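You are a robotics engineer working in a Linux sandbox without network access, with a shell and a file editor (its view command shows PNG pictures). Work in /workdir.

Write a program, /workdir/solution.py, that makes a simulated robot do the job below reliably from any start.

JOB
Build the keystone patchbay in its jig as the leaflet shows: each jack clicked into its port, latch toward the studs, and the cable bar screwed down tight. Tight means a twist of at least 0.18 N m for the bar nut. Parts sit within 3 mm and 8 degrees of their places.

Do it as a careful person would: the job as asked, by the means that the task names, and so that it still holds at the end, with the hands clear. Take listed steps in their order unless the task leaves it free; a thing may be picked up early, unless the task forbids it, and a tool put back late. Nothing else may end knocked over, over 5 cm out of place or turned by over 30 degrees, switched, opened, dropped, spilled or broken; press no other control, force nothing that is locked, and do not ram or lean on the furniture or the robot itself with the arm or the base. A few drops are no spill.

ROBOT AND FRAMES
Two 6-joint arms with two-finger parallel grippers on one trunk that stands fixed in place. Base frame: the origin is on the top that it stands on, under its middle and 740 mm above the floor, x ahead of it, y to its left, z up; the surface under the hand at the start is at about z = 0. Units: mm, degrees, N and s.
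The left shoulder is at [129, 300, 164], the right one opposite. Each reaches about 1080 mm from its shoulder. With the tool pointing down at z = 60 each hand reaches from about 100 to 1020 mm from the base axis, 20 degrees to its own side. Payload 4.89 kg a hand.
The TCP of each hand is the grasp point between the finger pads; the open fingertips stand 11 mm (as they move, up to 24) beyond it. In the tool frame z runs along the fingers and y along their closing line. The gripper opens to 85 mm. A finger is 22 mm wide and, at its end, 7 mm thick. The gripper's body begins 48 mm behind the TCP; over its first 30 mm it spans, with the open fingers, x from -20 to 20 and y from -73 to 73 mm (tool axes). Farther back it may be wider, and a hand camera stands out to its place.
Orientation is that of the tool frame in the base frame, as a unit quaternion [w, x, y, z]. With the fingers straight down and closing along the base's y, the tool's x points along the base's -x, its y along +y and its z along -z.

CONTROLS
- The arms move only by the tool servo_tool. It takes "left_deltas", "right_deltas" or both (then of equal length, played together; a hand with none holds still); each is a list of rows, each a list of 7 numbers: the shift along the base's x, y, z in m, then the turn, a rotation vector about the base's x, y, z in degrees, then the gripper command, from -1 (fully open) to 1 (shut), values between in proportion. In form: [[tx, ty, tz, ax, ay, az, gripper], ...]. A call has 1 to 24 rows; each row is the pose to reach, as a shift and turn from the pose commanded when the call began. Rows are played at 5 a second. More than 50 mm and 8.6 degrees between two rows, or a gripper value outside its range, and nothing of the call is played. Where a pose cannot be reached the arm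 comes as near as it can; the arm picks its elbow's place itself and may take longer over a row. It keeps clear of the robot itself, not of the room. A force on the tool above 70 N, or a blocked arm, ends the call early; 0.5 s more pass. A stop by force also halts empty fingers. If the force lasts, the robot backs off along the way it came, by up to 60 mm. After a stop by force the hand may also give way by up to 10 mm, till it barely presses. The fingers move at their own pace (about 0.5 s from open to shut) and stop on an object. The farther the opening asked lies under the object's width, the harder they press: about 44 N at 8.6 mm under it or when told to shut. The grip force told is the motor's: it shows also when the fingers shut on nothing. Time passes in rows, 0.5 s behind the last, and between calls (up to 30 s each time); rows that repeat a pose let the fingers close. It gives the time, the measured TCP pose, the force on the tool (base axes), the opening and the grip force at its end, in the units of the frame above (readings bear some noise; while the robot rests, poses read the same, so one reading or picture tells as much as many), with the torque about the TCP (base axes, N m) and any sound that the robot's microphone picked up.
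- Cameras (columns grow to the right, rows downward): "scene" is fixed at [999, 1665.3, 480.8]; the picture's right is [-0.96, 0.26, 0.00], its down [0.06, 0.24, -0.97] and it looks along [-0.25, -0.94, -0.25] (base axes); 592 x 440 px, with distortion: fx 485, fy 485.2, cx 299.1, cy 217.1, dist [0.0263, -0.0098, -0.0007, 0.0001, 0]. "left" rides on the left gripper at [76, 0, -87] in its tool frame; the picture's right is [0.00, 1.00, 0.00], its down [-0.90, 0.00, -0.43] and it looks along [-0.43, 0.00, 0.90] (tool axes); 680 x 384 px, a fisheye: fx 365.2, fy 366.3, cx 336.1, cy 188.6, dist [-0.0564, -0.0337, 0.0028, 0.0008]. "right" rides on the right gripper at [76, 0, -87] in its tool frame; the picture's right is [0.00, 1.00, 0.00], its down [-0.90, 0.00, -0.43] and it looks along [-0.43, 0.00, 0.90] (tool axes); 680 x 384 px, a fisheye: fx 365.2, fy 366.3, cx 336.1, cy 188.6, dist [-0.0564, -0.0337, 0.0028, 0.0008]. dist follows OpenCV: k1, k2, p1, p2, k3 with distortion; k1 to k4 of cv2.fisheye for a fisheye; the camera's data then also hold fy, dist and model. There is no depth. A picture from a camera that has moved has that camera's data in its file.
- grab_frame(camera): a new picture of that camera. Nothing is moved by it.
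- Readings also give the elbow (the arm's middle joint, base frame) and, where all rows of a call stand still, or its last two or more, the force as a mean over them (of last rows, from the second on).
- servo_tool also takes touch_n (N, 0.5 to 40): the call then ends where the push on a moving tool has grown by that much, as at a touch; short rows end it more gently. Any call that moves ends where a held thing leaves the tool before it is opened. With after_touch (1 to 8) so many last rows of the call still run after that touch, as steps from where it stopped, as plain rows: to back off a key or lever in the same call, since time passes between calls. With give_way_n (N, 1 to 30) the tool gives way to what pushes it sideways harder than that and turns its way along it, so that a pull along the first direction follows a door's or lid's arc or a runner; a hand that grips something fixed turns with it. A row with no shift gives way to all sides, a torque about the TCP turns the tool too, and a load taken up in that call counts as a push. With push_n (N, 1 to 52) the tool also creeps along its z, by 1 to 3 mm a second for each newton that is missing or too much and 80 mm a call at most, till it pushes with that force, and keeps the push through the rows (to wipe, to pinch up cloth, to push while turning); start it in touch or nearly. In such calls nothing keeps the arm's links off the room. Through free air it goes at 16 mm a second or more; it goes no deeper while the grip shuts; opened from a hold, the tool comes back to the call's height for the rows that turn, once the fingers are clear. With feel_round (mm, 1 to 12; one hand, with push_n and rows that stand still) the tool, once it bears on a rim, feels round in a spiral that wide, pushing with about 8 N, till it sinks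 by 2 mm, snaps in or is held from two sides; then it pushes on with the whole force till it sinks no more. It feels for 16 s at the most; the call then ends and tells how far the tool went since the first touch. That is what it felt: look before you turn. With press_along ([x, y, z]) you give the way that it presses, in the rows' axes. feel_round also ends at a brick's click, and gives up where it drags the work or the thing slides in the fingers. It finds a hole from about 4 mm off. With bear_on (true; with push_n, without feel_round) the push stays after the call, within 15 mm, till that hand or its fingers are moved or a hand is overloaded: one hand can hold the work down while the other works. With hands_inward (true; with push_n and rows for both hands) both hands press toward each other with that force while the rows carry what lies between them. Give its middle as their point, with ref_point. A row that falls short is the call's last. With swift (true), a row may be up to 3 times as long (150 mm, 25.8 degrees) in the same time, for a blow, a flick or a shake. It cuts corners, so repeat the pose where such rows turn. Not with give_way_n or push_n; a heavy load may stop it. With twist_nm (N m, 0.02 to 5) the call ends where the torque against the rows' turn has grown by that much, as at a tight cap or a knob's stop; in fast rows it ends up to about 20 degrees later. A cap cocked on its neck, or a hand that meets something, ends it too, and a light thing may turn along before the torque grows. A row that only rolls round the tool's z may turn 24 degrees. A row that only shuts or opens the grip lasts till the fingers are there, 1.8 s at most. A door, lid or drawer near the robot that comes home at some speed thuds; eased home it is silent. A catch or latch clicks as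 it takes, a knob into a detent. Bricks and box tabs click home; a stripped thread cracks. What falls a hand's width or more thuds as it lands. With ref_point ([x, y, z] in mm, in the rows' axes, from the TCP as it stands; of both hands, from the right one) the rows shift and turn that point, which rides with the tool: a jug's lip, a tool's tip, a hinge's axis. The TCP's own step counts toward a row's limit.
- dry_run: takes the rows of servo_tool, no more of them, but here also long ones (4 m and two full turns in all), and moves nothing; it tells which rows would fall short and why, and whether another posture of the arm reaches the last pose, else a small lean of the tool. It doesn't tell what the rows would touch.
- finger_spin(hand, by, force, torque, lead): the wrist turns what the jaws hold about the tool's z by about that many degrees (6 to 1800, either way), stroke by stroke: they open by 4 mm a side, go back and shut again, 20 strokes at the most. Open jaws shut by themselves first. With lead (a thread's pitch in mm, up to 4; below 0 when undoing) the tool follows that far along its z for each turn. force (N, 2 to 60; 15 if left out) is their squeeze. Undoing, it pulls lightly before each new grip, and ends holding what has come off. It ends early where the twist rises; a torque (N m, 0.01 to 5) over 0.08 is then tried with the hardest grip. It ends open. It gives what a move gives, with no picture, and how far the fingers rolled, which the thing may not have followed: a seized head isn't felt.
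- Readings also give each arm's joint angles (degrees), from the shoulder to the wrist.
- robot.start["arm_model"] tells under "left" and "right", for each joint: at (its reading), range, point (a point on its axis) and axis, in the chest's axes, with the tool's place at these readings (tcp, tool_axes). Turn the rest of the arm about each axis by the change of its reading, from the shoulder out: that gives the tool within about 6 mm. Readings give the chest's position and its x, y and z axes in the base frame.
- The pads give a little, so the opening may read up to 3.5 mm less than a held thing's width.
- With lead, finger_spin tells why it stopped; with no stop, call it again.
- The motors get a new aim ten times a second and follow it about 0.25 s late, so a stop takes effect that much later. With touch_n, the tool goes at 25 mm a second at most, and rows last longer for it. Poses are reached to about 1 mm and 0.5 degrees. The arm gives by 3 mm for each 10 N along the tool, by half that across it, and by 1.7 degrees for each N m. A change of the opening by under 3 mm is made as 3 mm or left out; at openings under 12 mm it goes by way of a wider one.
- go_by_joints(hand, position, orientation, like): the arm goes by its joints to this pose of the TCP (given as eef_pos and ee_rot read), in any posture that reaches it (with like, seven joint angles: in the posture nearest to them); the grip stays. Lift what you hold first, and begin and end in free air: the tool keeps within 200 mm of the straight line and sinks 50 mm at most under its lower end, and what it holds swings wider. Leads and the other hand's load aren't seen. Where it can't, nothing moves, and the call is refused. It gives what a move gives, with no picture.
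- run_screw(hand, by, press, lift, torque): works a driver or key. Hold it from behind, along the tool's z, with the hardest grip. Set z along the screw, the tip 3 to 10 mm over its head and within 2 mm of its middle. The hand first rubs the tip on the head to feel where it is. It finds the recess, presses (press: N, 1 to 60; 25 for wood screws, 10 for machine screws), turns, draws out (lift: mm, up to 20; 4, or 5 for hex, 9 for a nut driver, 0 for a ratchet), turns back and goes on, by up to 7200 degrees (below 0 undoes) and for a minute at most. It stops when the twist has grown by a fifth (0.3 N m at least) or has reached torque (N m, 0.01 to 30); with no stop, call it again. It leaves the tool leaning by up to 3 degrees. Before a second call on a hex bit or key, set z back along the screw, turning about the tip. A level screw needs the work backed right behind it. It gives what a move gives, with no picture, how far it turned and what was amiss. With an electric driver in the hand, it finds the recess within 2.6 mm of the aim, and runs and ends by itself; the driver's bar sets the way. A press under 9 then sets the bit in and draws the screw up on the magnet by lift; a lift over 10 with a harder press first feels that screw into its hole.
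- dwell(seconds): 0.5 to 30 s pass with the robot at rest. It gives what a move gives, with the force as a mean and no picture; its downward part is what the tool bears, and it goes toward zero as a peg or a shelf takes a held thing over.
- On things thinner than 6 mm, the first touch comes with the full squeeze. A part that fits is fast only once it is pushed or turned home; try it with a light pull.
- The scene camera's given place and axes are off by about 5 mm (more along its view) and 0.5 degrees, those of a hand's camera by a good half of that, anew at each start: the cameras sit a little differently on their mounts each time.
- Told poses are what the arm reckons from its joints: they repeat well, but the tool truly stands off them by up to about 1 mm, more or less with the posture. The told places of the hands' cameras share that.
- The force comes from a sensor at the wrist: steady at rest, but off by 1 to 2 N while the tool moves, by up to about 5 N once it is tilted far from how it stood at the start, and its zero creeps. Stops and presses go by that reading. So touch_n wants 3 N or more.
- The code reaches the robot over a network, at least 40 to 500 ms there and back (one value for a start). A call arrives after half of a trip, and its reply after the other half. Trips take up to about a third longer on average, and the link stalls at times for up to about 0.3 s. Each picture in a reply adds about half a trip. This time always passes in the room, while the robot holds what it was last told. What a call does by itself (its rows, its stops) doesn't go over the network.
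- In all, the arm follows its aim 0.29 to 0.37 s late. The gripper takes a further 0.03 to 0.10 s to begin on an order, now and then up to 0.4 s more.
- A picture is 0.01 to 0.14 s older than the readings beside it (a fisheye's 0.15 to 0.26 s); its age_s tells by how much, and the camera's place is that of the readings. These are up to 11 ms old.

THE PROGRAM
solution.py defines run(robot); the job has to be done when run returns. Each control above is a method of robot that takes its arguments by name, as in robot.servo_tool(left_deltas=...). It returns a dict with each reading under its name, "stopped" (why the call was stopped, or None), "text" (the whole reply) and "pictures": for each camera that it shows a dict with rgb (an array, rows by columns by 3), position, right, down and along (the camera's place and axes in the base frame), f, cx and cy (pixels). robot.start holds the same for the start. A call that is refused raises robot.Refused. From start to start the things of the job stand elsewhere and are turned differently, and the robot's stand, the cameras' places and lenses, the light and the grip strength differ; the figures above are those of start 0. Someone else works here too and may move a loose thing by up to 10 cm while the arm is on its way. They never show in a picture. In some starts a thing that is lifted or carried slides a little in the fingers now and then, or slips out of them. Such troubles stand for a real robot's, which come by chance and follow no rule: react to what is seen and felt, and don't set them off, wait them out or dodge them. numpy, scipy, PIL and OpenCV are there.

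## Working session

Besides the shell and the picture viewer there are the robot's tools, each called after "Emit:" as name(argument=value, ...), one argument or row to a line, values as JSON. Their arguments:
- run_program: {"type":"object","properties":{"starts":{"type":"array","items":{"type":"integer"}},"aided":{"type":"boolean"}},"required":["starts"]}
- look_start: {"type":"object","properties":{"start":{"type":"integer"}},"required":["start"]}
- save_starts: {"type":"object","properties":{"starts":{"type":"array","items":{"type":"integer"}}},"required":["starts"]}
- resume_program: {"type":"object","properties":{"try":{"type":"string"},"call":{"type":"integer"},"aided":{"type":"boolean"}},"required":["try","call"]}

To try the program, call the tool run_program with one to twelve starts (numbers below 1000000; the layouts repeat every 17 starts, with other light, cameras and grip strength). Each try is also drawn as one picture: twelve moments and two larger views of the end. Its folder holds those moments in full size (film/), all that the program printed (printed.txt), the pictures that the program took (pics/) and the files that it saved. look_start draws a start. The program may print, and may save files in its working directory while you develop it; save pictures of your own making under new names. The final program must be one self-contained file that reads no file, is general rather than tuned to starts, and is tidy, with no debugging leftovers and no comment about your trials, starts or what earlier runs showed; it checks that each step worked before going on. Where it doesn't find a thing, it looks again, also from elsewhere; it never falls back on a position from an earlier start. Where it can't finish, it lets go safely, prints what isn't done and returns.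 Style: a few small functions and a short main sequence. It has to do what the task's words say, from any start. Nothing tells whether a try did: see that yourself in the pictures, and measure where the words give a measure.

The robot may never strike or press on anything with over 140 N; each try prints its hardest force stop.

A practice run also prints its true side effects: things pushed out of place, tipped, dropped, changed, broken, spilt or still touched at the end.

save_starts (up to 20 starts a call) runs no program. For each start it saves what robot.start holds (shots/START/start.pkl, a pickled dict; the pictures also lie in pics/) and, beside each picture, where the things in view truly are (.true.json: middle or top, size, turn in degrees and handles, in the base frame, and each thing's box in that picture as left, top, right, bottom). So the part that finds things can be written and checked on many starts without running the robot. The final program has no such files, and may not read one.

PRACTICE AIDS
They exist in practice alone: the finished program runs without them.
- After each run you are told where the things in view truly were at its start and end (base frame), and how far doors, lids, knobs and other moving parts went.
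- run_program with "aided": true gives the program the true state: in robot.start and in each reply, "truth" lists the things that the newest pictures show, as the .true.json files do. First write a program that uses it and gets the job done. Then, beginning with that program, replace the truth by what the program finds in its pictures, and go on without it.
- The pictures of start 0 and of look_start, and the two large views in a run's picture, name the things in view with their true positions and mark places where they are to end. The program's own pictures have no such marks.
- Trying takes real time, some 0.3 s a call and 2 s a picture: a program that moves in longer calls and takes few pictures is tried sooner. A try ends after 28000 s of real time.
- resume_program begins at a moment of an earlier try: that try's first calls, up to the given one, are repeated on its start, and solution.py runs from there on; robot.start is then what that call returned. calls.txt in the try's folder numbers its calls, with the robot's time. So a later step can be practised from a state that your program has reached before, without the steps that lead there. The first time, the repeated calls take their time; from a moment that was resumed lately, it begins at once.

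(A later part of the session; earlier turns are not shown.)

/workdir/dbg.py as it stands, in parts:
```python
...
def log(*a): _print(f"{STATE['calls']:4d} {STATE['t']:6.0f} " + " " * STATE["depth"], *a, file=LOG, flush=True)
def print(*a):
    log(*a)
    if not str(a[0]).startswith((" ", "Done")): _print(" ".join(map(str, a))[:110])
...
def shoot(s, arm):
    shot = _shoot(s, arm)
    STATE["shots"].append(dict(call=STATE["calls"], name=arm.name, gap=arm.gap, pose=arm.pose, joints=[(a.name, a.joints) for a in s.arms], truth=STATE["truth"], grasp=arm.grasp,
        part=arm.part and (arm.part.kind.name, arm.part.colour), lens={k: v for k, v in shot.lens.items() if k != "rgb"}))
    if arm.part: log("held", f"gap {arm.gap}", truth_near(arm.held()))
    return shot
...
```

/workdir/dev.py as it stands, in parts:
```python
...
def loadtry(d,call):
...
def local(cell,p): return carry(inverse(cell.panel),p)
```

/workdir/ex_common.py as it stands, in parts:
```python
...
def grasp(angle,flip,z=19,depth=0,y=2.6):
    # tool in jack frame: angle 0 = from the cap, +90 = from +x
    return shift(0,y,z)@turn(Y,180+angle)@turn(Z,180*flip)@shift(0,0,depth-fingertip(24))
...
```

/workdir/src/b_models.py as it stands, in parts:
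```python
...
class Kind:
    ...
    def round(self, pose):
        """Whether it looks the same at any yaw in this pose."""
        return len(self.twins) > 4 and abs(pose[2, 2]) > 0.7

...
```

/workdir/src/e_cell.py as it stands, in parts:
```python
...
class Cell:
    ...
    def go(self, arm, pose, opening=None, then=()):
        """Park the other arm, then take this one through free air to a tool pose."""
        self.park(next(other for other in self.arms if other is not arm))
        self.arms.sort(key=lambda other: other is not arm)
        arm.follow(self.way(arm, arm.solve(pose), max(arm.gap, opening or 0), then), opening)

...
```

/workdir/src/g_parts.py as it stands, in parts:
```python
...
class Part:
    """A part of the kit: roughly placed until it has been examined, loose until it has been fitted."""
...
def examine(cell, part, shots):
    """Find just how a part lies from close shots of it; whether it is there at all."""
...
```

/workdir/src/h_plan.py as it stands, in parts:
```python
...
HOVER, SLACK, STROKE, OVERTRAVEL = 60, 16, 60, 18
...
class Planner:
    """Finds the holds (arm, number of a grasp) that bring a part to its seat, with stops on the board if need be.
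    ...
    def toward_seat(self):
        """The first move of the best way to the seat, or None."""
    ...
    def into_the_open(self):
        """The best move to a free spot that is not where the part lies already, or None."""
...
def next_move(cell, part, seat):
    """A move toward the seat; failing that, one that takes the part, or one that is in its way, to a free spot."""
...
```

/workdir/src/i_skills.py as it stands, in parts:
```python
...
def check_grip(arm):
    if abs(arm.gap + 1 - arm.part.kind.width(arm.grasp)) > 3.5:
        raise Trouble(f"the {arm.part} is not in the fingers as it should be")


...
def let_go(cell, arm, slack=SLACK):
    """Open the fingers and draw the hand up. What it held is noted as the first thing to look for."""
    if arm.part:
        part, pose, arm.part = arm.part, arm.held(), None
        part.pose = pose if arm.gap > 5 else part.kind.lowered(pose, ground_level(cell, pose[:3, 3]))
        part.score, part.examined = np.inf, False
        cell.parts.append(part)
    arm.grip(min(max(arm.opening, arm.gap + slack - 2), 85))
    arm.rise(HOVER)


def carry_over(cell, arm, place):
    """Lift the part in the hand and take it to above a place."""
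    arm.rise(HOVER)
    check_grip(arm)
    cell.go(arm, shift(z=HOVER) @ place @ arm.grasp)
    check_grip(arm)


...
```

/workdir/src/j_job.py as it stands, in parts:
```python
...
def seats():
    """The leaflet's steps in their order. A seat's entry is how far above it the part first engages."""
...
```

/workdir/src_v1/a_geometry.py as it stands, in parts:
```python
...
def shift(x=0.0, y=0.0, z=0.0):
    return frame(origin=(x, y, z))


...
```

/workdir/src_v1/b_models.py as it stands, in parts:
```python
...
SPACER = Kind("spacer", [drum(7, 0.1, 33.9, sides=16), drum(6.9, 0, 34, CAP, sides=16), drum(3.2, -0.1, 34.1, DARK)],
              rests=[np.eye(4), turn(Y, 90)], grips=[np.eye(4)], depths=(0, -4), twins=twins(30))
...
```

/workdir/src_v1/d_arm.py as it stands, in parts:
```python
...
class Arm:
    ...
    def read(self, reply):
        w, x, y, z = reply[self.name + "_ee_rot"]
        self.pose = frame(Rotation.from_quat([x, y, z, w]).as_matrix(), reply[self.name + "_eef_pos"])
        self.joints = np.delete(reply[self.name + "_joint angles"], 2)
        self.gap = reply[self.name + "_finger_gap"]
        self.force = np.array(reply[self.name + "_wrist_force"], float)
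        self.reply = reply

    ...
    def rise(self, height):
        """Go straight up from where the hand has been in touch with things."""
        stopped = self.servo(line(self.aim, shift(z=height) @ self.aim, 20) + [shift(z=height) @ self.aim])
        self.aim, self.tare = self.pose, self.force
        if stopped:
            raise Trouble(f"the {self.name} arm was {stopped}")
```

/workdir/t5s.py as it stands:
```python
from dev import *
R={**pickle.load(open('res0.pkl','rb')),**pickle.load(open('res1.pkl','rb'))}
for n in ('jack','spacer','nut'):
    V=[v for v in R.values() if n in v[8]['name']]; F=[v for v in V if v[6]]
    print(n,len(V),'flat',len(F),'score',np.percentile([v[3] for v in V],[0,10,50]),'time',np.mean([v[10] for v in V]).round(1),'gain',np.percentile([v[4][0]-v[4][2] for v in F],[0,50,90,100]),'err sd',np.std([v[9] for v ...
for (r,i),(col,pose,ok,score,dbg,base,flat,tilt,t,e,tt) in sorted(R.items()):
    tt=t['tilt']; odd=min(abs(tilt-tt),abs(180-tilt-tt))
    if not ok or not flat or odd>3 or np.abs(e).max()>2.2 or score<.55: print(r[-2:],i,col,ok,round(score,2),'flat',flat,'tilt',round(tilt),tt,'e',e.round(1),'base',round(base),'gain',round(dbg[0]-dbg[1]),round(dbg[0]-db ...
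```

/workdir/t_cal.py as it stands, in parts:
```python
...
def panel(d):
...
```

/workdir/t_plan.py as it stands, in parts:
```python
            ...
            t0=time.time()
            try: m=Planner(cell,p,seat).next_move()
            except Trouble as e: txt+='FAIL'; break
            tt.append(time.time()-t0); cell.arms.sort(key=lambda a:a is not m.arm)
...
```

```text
20 2 green True 0.0 flat True tilt 90 90 e [-0.2 -0.4 -0.9] base 44 gain 0 0 [0. 0. 0. 0. 0. 0.]
20 3 orange True 0.0 flat True tilt 90 90 e [ 1.  -0.8 -0.9] base 44 gain 0 0 [0. 0. 0. 0. 0. 0.]
20 4 orange True 0.0 flat True tilt 90 90 e [ 1.3  0.9 -0.9] base 43 gain 0 0 [0. 0. 0. 0. 0. 0.]
20 5 yellow True 0.0 flat True tilt 0 0 e [ 0.5 -0.3 -0.4] base 44 gain 0 0 [0. 0. 0. 0. 0. 0.]
20 6 white True 0.0 flat True tilt 90 90 e [ 0.7 -0.8 -0.9] base 44 gain 0 0 [0. 0. 0. 0. 0. 0.]
20 7 steel True 0.0 flat True tilt 0 0 e [1.6 0.1 0.1] base 58 gain 0 0 [0. 0. 0. 0. 0. 0.]
20 8 red True 0.0 flat True tilt 90 90 e [ 1.3 -0.1 -0.9] base 44 gain 0 0 [0. 0. 0. 0. 0. 0.]
20 9 steel True 0.0 flat True tilt 0 0 e [-0.4  0.4  0.1] base 44 gain 0 0 [0. 0. 0. 0. 0. 0.]
20 10 blue True 0.0 flat True tilt 90 90 e [ 0.4 -0.2 -0.9] base 44 gain 0 0 [0. 0. 0. 0. 0. 0.]
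22 0 green True 0.0 flat True tilt 83 82 e [-0.1 -1.1 -0.1] base 27 gain 0 0 [0. 0. 0. 0. 0. 0.]
22 1 blue True 0.0 flat True tilt 90 90 e [-0.  -1.6 -0.9] base 44 gain 0 0 [0. 0. 0. 0. 0. 0.]
22 2 orange True 0.0 flat True tilt 90 90 e [ 0.8 -1.3 -0.9] base 26 gain 0 0 [0. 0. 0. 0. 0. 0.]
22 3 green True 0.0 flat True tilt 90 90 e [ 0.2 -1.3 -0.9] base 37 gain 0 0 [0. 0. 0. 0. 0. 0.]
22 4 yellow True 0.0 flat True tilt 0 0 e [ 0.6 -1.6 -0.4] base 45 gain 0 0 [0. 0. 0. 0. 0. 0.]
22 5 yellow True 0.0 flat True tilt 0 0 e [ 0.2 -0.8 -0.4] base 45 gain 0 0 [0. 0. 0. 0. 0. 0.]
22 6 blue True 0.0 flat True tilt 90 90 e [-0.1 -1.8 -0.9] base 45 gain 0 0 [0. 0. 0. 0. 0. 0.]
22 7 steel True 0.0 flat True tilt 0 0 e [ 0.6 -1.4  0.1] base 45 gain 0 0 [0. 0. 0. 0. 0. 0.]
22 8 orange True 0.0 flat True tilt 90 90 e [ 0.5 -1.3 -0.9] base 45 gain 0 0 [0. 0. 0. 0. 0. 0.]
22 9 steel True 0.0 flat True tilt 0 0 e [ 0.9 -0.9  0.1] base 45 gain 0 0 [0. 0. 0. 0. 0. 0.]
22 10 red True 0.0 flat True tilt 90 90 e [ 0.6 -1.2 -0.9] base 45 gain 0 0 [0. 0. 0. 0. 0. 0.]
22 11 white True 0.0 flat True tilt 90 90 e [-0.8  0.1 -0.9] base 42 gain 0 0 [0. 0. 0. 0. 0. 0.]
23 0 green True 0.0 flat True tilt 90 90 e [ 0.3 -0.7 -0.9] base 44 gain 0 0 [0. 0. 0. 0. 0. 0.]
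23 1 yellow True 0.0 flat True tilt 0 0 e [ 0.2 -1.1 -1.4] base 43 gain 0 0 [0. 0. 0. 0. 0. 0.]
23 2 yellow True 0.0 flat True tilt 0 0 e [-0.3 -1.  -0.4] base 44 gain 0 0 [0. 0. 0. 0. 0. 0.]
23 3 steel True 0.0 flat True tilt 0 0 e [ 0.2 -0.4  0.1] base 44 gain 0 0 [0. 0. 0. 0. 0. 0.]
23 4 green True 0.0 flat True tilt 90 90 e [ 0.1 -0.4 -0.9] base 26 gain 0 0 [0. 0. 0. 0. 0. 0.]
23 5 orange True 0.0 flat True tilt 90 90 e [ 0.4 -0.4 -0.9] base 44 gain 0 0 [0. 0. 0. 0. 0. 0.]
23 6 blue True 0.0 flat True tilt 90 90 e [ 0.  -1.3 -0.9] base 44 gain 0 0 [0. 0. 0. 0. 0. 0.]
23 7 red True 0.0 flat True tilt 90 90 e [-0.  -0.7 -0.9] base 44 gain 0 0 [0. 0. 0. 0. 0. 0.]
23 8 blue True 0.0 flat True tilt 90 90 e [-0.6 -1.3 -0.9] base 44 gain 0 0 [0. 0. 0. 0. 0. 0.]
23 9 white True 0.0 flat True tilt 90 90 e [ 0.2 -0.7 -0.9] base 44 gain 0 0 [0. 0. 0. 0. 0. 0.]
23 10 orange True 0.0 flat True tilt 90 90 e [-0.3 -1.1 -0.9] base 44 gain 0 0 [0. 0. 0. 0. 0. 0.]
23 11 steel True 0.0 flat True tilt 0 0 e [ 0.1 -0.7  0.1] base 45 gain 0 0 [0. 0. 0. 0. 0. 0.]
24 0 orange True 0.0 flat True tilt 90 90 e [ 0.  -0.9 -0.9] base 43 gain 0 0 [0. 0. 0. 0. 0. 0.]
24 1 yellow True 0.0 flat True tilt 0 0 e [-0.1 -0.2 -0.4] base 43 gain 0 0 [0. 0. 0. 0. 0. 0.]
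24 2 blue True 0.0 flat True tilt 90 90 e [-0.7  0.2 -0.9] base 44 gain 0 0 [0. 0. 0. 0. 0. 0.]
24 3 green True 0.0 flat True tilt 90 90 e [-0.3 -0.9 -0.9] base 43 gain 0 0 [0. 0. 0. 0. 0. 0.]
24 4 green True 0.0 flat True tilt 90 90 e [-0.6 -1.  -0.9] base 43 gain 0 0 [0. 0. 0. 0. 0. 0.]
24 5 yellow True 0.0 flat True tilt 0 0 e [-0.2 -1.3 -0.4] base 44 gain 0 0 [0. 0. 0. 0. 0. 0.]
24 6 white True 0.0 flat True tilt 90 90 e [-0.3 -0.5 -0.9] base 43 gain 0 0 [0. 0. 0. 0. 0. 0.]
24 7 orange True 0.0 flat True tilt 90 90 e [-0.3 -0.1 -0.9] base 43 gain 0 0 [0. 0. 0. 0. 0. 0.]
24 8 red True 0.0 flat True tilt 90 90 e [-0.1 -0.5 -0.9] base 44 gain 0 0 [0. 0. 0. 0. 0. 0.]
24 9 steel True 0.0 flat True tilt 0 0 e [ 0.  -0.9  0.1] base 44 gain 0 0 [0. 0. 0. 0. 0. 0.]
24 10 blue True 0.0 flat True tilt 90 90 e [-0.7 -0.5 -0.9] base 44 gain 0 0 [0. 0. 0. 0. 0. 0.]
24 11 steel True 0.0 flat True tilt 0 0 e [-0.2 -0.5  0.1] base 44 gain 0 0 [0. 0. 0. 0. 0. 0.]
25 0 blue True 0.0 flat True tilt 90 90 e [ 0.4  0.5 -0.9] base 44 gain 0 0 [0. 0. 0. 0. 0. 0.]
25 1 green True 0.0 flat True tilt 90 90 e [ 0.6 -0.5 -0.9] base 44 gain 0 0 [0. 0. 0. 0. 0. 0.]
25 2 yellow True 0.0 flat True tilt 0 0 e [-0.4 -0.1 -0.4] base 44 gain 0 0 [0. 0. 0. 0. 0. 0.]
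25 3 green True 0.0 flat True tilt 90 90 e [ 0.3 -0.9 -0.9] base 44 gain 0 0 [0. 0. 0. 0. 0. 0.]
25 4 yellow True 0.0 flat True tilt 0 0 e [-0.1  0.  -0.4] base 44 gain 0 0 [0. 0. 0. 0. 0. 0.]
25 5 orange True 0.0 flat True tilt 90 90 e [-0.1 -0.5 -0.9] base 44 gain 0 0 [0. 0. 0. 0. 0. 0.]
25 6 steel True 0.0 flat True tilt 0 0 e [-0.4 -0.3  0.1] base 45 gain 0 0 [0. 0. 0. 0. 0. 0.]
25 7 steel True 0.0 flat True tilt 0 0 e [-0.1 -0.3  0.1] base 45 gain 0 0 [0. 0. 0. 0. 0. 0.]
25 8 orange True 0.0 flat True tilt 90 90 e [ 0.7 -0.1 -0.9] base 44 gain 0 0 [0. 0. 0. 0. 0. 0.]
25 9 red True 0.0 flat True tilt 90 90 e [ 0.2 -0.8 -0.9] base 40 gain 0 0 [0. 0. 0. 0. 0. 0.]
25 10 white True 0.0 flat True tilt 90 90 e [ 0.7 -0.1 -0.9] base 0 gain 0 0 [0. 0. 0. 0. 0. 0.]
25 11 blue True 0.0 flat True tilt 90 90 e [-0.1  0.1 -0.9] base 43 gain 0 0 [0. 0. 0. 0. 0. 0.]
27 1 orange True 0.0 flat True tilt 90 90 e [-0.5 -0.3 -0.9] base 45 gain 0 0 [0. 0. 0. 0. 0. 0.]
27 2 yellow True 0.0 flat True tilt 0 0 e [-1.3 -0.  -0.4] base 44 gain 0 0 [0. 0. 0. 0. 0. 0.]
27 3 green True 0.0 flat True tilt 90 90 e [ 0.1  0.8 -0.9] base 45 gain 0 0 [0. 0. 0. 0. 0. 0.]
27 4 green True 0.0 flat True tilt 90 90 e [-0.5  0.1 -0.9] base 44 gain 0 0 [0. 0. 0. 0. 0. 0.]
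27 5 steel True 0.0 flat True tilt 0 0 e [-0.8  0.1  0.1] base 45 gain 0 0 [0. 0. 0. 0. 0. 0.]
27 6 red True 0.0 flat True tilt 90 90 e [-0.8  0.3 -0.9] base 45 gain 0 0 [0. 0. 0. 0. 0. 0.]
27 7 steel True 0.0 flat True tilt 0 0 e [-1.6 -0.   0.1] base 0 gain 0 0 [0. 0. 0. 0. 0. 0.]
27 8 white True 0.0 flat True tilt 90 90 e [-1.2  0.6 -0.9] base 45 gain 0 0 [0. 0. 0. 0. 0. 0.]
27 9 orange True 0.0 flat True tilt 90 90 e [-1.2  0.5 -0.9] base 0 gain 0 0 [0. 0. 0. 0. 0. 0.]
27 10 blue True 0.0 flat True tilt 90 90 e [-0.1  0.8 -0.9] base 45 gain 0 0 [0. 0. 0. 0. 0. 0.]
28 0 green True 0.0 flat True tilt 90 90 e [ 0.2 -0.5 -0.9] base 42 gain 0 0 [0. 0. 0. 0. 0. 0.]
28 1 green True 0.0 flat True tilt 90 90 e [ 0.4  0.2 -0.9] base 42 gain 0 0 [0. 0. 0. 0. 0. 0.]
28 2 yellow True 0.0 flat True tilt 0 0 e [ 0.6 -0.7 -0.4] base 42 gain 0 0 [0. 0. 0. 0. 0. 0.]
28 3 white True 0.0 flat True tilt 90 90 e [ 1.  -0.5 -0.9] base 42 gain 0 0 [0. 0. 0. 0. 0. 0.]
28 4 orange True 0.0 flat True tilt 90 90 e [ 0.9 -1.  -0.9] base 42 gain 0 0 [0. 0. 0. 0. 0. 0.]
28 5 blue True 0.0 flat True tilt 90 90 e [ 0.5 -0.1 -0.9] base 41 gain 0 0 [0. 0. 0. 0. 0. 0.]
28 6 yellow True 0.0 flat True tilt 0 0 e [ 0.7 -1.  -0.4] base 42 gain 0 0 [0. 0. 0. 0. 0. 0.]
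28 7 red True 0.0 flat True tilt 90 90 e [ 0.2 -1.4 -0.9] base 20 gain 0 0 [0. 0. 0. 0. 0. 0.]
28 8 steel True 0.0 flat True tilt 0 0 e [ 0.6 -1.   0.1] base 46 gain 0 0 [0. 0. 0. 0. 0. 0.]
28 9 orange True 0.0 flat True tilt 90 90 e [-0.2 -0.9 -0.9] base 45 gain 0 0 [0. 0. 0. 0. 0. 0.]
28 10 steel True 0.0 flat True tilt 0 0 e [-0.6 -1.6  0.1] base 46 gain 0 0 [0. 0. 0. 0. 0. 0.]
28 11 blue True 0.0 flat False tilt 102 100 e [-0.7 -1.4 -2. ] base 45 gain 0 0 [0. 0. 0. 0. 0. 0.]
29 0 orange True 0.0 flat True tilt 90 90 e [ 0.2  0.3 -0.9] base 45 gain 0 0 [0. 0. 0. 0. 0. 0.]
29 1 green True 0.0 flat True tilt 90 90 e [-0.1  0.4 -0.9] base 45 gain 0 0 [0. 0. 0. 0. 0. 0.]
29 2 yellow True 0.0 flat True tilt 0 0 e [ 0.1 -0.3 -0.4] base 45 gain 0 0 [0. 0. 0. 0. 0. 0.]
29 3 blue True 0.0 flat True tilt 90 90 e [-0.7 -0.  -0.9] base 45 gain 0 0 [0. 0. 0. 0. 0. 0.]
29 4 green True 0.0 flat True tilt 90 90 e [ 0.4  0.6 -0.9] base 45 gain 0 0 [0. 0. 0. 0. 0. 0.]
29 5 yellow True 0.0 flat True tilt 0 0 e [-0.5 -0.4 -0.4] base 45 gain 0 0 [0. 0. 0. 0. 0. 0.]
29 6 white True 0.0 flat True tilt 90 90 e [ 0.7  0.3 -0.9] base 45 gain 0 0 [0. 0. 0. 0. 0. 0.]
29 7 orange True 0.0 flat True tilt 90 90 e [ 0.2 -0.8 -0.9] base 45 gain 0 0 [0. 0. 0. 0. 0. 0.]
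29 8 steel True 0.0 flat True tilt 0 0 e [0.4 0.2 0.1] base 45 gain 0 0 [0. 0. 0. 0. 0. 0.]
29 9 blue True 0.0 flat True tilt 90 88 e [ 0.4  0.6 -1.9] base 43 gain 0 0 [0. 0. 0. 0. 0. 0.]
29 10 steel True 0.0 flat True tilt 0 0 e [0.2 0.6 0.1] base 44 gain 0 0 [0. 0. 0. 0. 0. 0.]
29 11 red True 0.0 flat True tilt 90 90 e [ 0.2  0.1 -0.9] base 43 gain 0 0 [0. 0. 0. 0. 0. 0.]
30 0 blue True 0.0 flat True tilt 90 90 e [ 0.7 -0.5 -0.9] base 43 gain 0 0 [0. 0. 0. 0. 0. 0.]
30 1 yellow True 0.0 flat True tilt 0 3 e [ 0.1 -0.5 -0.4] base 44 gain 0 0 [0. 0. 0. 0. 0. 0.]
30 2 orange True 0.0 flat True tilt 90 90 e [-0.  -0.3 -0.9] base 43 gain 0 0 [0. 0. 0. 0. 0. 0.]
30 3 green True 0.0 flat True tilt 90 90 e [-0.7 -0.4 -0.9] base 44 gain 0 0 [0. 0. 0. 0. 0. 0.]
30 4 green True 0.0 flat True tilt 90 90 e [-0.2 -0.3 -0.9] base 48 gain 0 0 [0. 0. 0. 0. 0. 0.]
30 5 steel True 0.0 flat True tilt 0 0 e [0.  0.4 0.1] base 43 gain 0 0 [0. 0. 0. 0. 0. 0.]
30 6 yellow True 0.0 flat True tilt 0 0 e [-0.1 -0.8 -0.4] base 25 gain 0 0 [0. 0. 0. 0. 0. 0.]
30 7 blue True 0.0 flat True tilt 90 90 e [ 0.7  0.  -0.9] base 43 gain 0 0 [0. 0. 0. 0. 0. 0.]
30 8 steel True 0.0 flat True tilt 0 0 e [-0.3 -0.5  0.1] base 44 gain 0 0 [0. 0. 0. 0. 0. 0.]
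30 9 orange True 0.0 flat True tilt 90 90 e [-0.6 -0.9 -0.9] base 72 gain 0 0 [0. 0. 0. 0. 0. 0.]
30 10 red True 0.0 flat True tilt 90 90 e [ 0.3  0.1 -0.9] base 0 gain 0 0 [0. 0. 0. 0. 0. 0.]
30 11 white True 0.0 flat True tilt 90 90 e [-0.8 -0.1 -0.9] base 45 gain 0 0 [0. 0. 0. 0. 0. 0.]
31 0 yellow True 0.0 flat True tilt 0 0 e [ 0.1  0.5 -0.4] base 26 gain 0 0 [0. 0. 0. 0. 0. 0.]
31 1 green True 0.0 flat True tilt 90 90 e [ 0.3  0.5 -0.9] base 43 gain 0 0 [0. 0. 0. 0. 0. 0.]
31 2 orange True 0.0 flat True tilt 90 89 e [ 1.3  0.8 -1.9] base 43 gain 0 0 [0. 0. 0. 0. 0. 0.]
31 3 green True 0.0 flat True tilt 90 90 e [ 0.1 -0.5 -0.9] base 43 gain 0 0 [0. 0. 0. 0. 0. 0.]
31 4 yellow True 0.0 flat True tilt 0 0 e [ 0.1  0.2 -0.4] base 43 gain 0 0 [0. 0. 0. 0. 0. 0.]
31 5 blue True 0.0 flat True tilt 90 90 e [ 0.3  0.2 -0.9] base 44 gain 0 0 [0. 0. 0. 0. 0. 0.]
31 6 steel True 0.0 flat True tilt 0 0 e [0.3 0.2 0.1] base 43 gain 0 0 [0. 0. 0. 0. 0. 0.]
31 7 steel True 0.0 flat True tilt 0 0 e [ 0.1 -0.3  0.1] base 43 gain 0 0 [0. 0. 0. 0. 0. 0.]
31 8 blue True 0.0 flat True tilt 90 90 e [-0.1 -0.3 -0.9] base 58 gain 0 0 [0. 0. 0. 0. 0. 0.]
31 9 orange True 0.0 flat True tilt 90 90 e [ 0.8  0.2 -0.9] base 72 gain 0 0 [0. 0. 0. 0. 0. 0.]
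31 10 white True 0.0 flat True tilt 90 90 e [-0.9  0.2 -0.9] base 45 gain 0 0 [0. 0. 0. 0. 0. 0.]
31 11 red True 0.0 flat True tilt 90 90 e [-0.1 -0.7 -0.9] base 44 gain 0 0 [0. 0. 0. 0. 0. 0.]
```

```bash
cd /workdir; sed -i 's/ or score<.55//' t5s.py; python3 - <<'E'
p='src/i_skills.py'; s=open(p).read()
s=s.replace('''    arm.rise(HOVER)
    check_grip(arm)
    cell.go(arm, shift(z=HOVER) @ place @ arm.grasp)
    check_grip(arm)
''','''    arm.rise(HOVER)
    cell.go(arm, shift(z=HOVER) @ place @ arm.grasp)
''')
s=s.replace('''    carry_over(cell, arm, place)
    shot = cell.shoot(arm)
''','''    carry_over(cell, arm, place)
    check_grip(arm)
    shot = cell.shoot(arm)
''')
open(p,'w').write(s)
p='t_plan.py'; s=open(p).read()
s=s.replace("""            try: m=Planner(cell,p,seat).next_move()
            except Trouble as e: txt+='FAIL'; break""","""            m=Planner(cell,p,seat).toward_seat()
            if m is None: txt+='FAIL'; break""")
open(p,'w').write(s)
E
cat > t10.py <<'E'
from dev import *
cell,S=loadtry('runs/025_start20',238); ks=[k for k in sorted(S) if k<=238][-2:]
cell.parts=[p for p in cell.parts if p.colour!='steel' or p.fitted]
p=Part(SPACER,'steel',cell.panel@shift(50,37,15)); cell.parts.append(p); examine(cell,p,[S[k] for k in ks])
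seat=list(seats())[9]
for f in (lambda:Planner(cell,p,seat).toward_seat(),lambda:Planner(cell,p,seat,True).into_the_open()):
    t=time.time(); m=f(); print(round(time.time()-t), m and (m.arm.name,m.opening,local(cell,m.end[:3,3]),(m.start@m.grasp)[:3,2],(m.start@m.grasp)[:3,1],m.grasp[:3,3]))
p.pose=m.end; t=time.time(); m=Planner(cell,p,seat).toward_seat(); print(round(time.time()-t), m and (m.arm.name,m.opening,local(cell,m.end[:3,3]),(m.start@m.grasp)[:3,2],(m.end@m.grasp)[:3,2]))
E
OMP_NUM_THREADS=1 python3 t10.py; ./build.sh dbg.py; (OMP_NUM_THREADS=1 python3 t_plan.py 0 > tp0.txt 2>&1 &  OMP_NUM_THREADS=1 python3 t_plan.py 1 > tp1.txt 2>&1; wait); cat tp0.txt tp1.txt
```

```text
15 None
15 ('right', np.float64(42.2), array([ 89.99, -66.  ,  15.07]), array([-0.15,  0.21, -0.97]), array([-0.81, -0.58,  0.  ]), array([25.12,  6.73, -0.  ]))
1 ('right', np.float64(30.135807791493697), array([134.98,  72.  ,  25.1 ]), array([-0.41, -0.29, -0.87]), array([-0.75, -0.43, -0.5 ]))
tool vs fk [1.11 0.55 1.23 0.17 0.13 0.15]
17 L30/60L L0/0L30/60L R30/60R L30/60R R0/0R45/45R R30/60R L18/15L30/60R L0/0L30/60R L R15/15R R L R15/15R t 66 12
18 L30/60L L0/0L30/60L L0/0L30/60R R15/15R45/45R R45/45R L30/60R R45/45R L L0/0R R L L(7) t 45 10
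20 L30/60L L0/0L30/60L L30/30L30/60L R30/60R R0/0R45/45R L30/60R R45/45R L(14)30/60R L L0/0R R L t 47 12
23 L30/60L L30/60L R45/45R L30/60R R15/15R45/45R R30/60R R15/15R45/45R L30/60R L L0/0R R L R t 36 10
25 L30/30L30/60L L15/15L30/60L L30/60L R45/45R R45/45R L30/60R L30/60R L0/0L30/60R L R(9) R R0/0L R t 47 11
28 L30/60L L26/15L30/60L R(15)0/0R45/45R L30/60R L30/60R R30/60R L45/45R R(10)30/60R L L0/0R R L15/15L R t 37 10
30 R45/45R R0/0R45/45R L30/60R R45/45R30/60R R30/60R L30/60R L30/60R L30/60R L R15/15R R R R t 38 11
21 L30/60L L(11)45/45R R0/0R30/60R R30/60R R0/0R30/60R R0/0R30/60R L49/60R R15/15R30/60R L R R R R t 56 12
19 L15/15L30/60L L0/0L30/60L L30/60L R30/60R R45/45R R20/30R30/60R L30/60R L30/60R L L0/0R R L t 47 12
22 L0/0L30/60L L0/0L30/60R L30/60R R0/0R30/60R L(15)45/45R R23/60R L30/60R L30/60R L R15/15R R R R15/15R t 52 12
24 L30/60L R0/0L30/60R L30/60R R30/60R R(-0)30/30R30/60R R15/15R30/60R R0/0R30/60R L30/60R L L0/0R R L R t 57 12
27 L45/45L R0/0R45/45R L30/60R R30/30R45/45R R30/60R R30/30R45/45R R45/45R R R30/30R R R t 41 10
29 L0/0L30/60L L30/30L30/60L L30/60L R15/15R30/60R R0/0R45/45R L45/45R L30/60R L30/60R L L0/0R R L R t 53 11
31 L30/60L L30/60R L30/60R R0/0R30/60R R30/60R R30/60R L30/60R L30/60R R R R L R(10) t 24 10
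```

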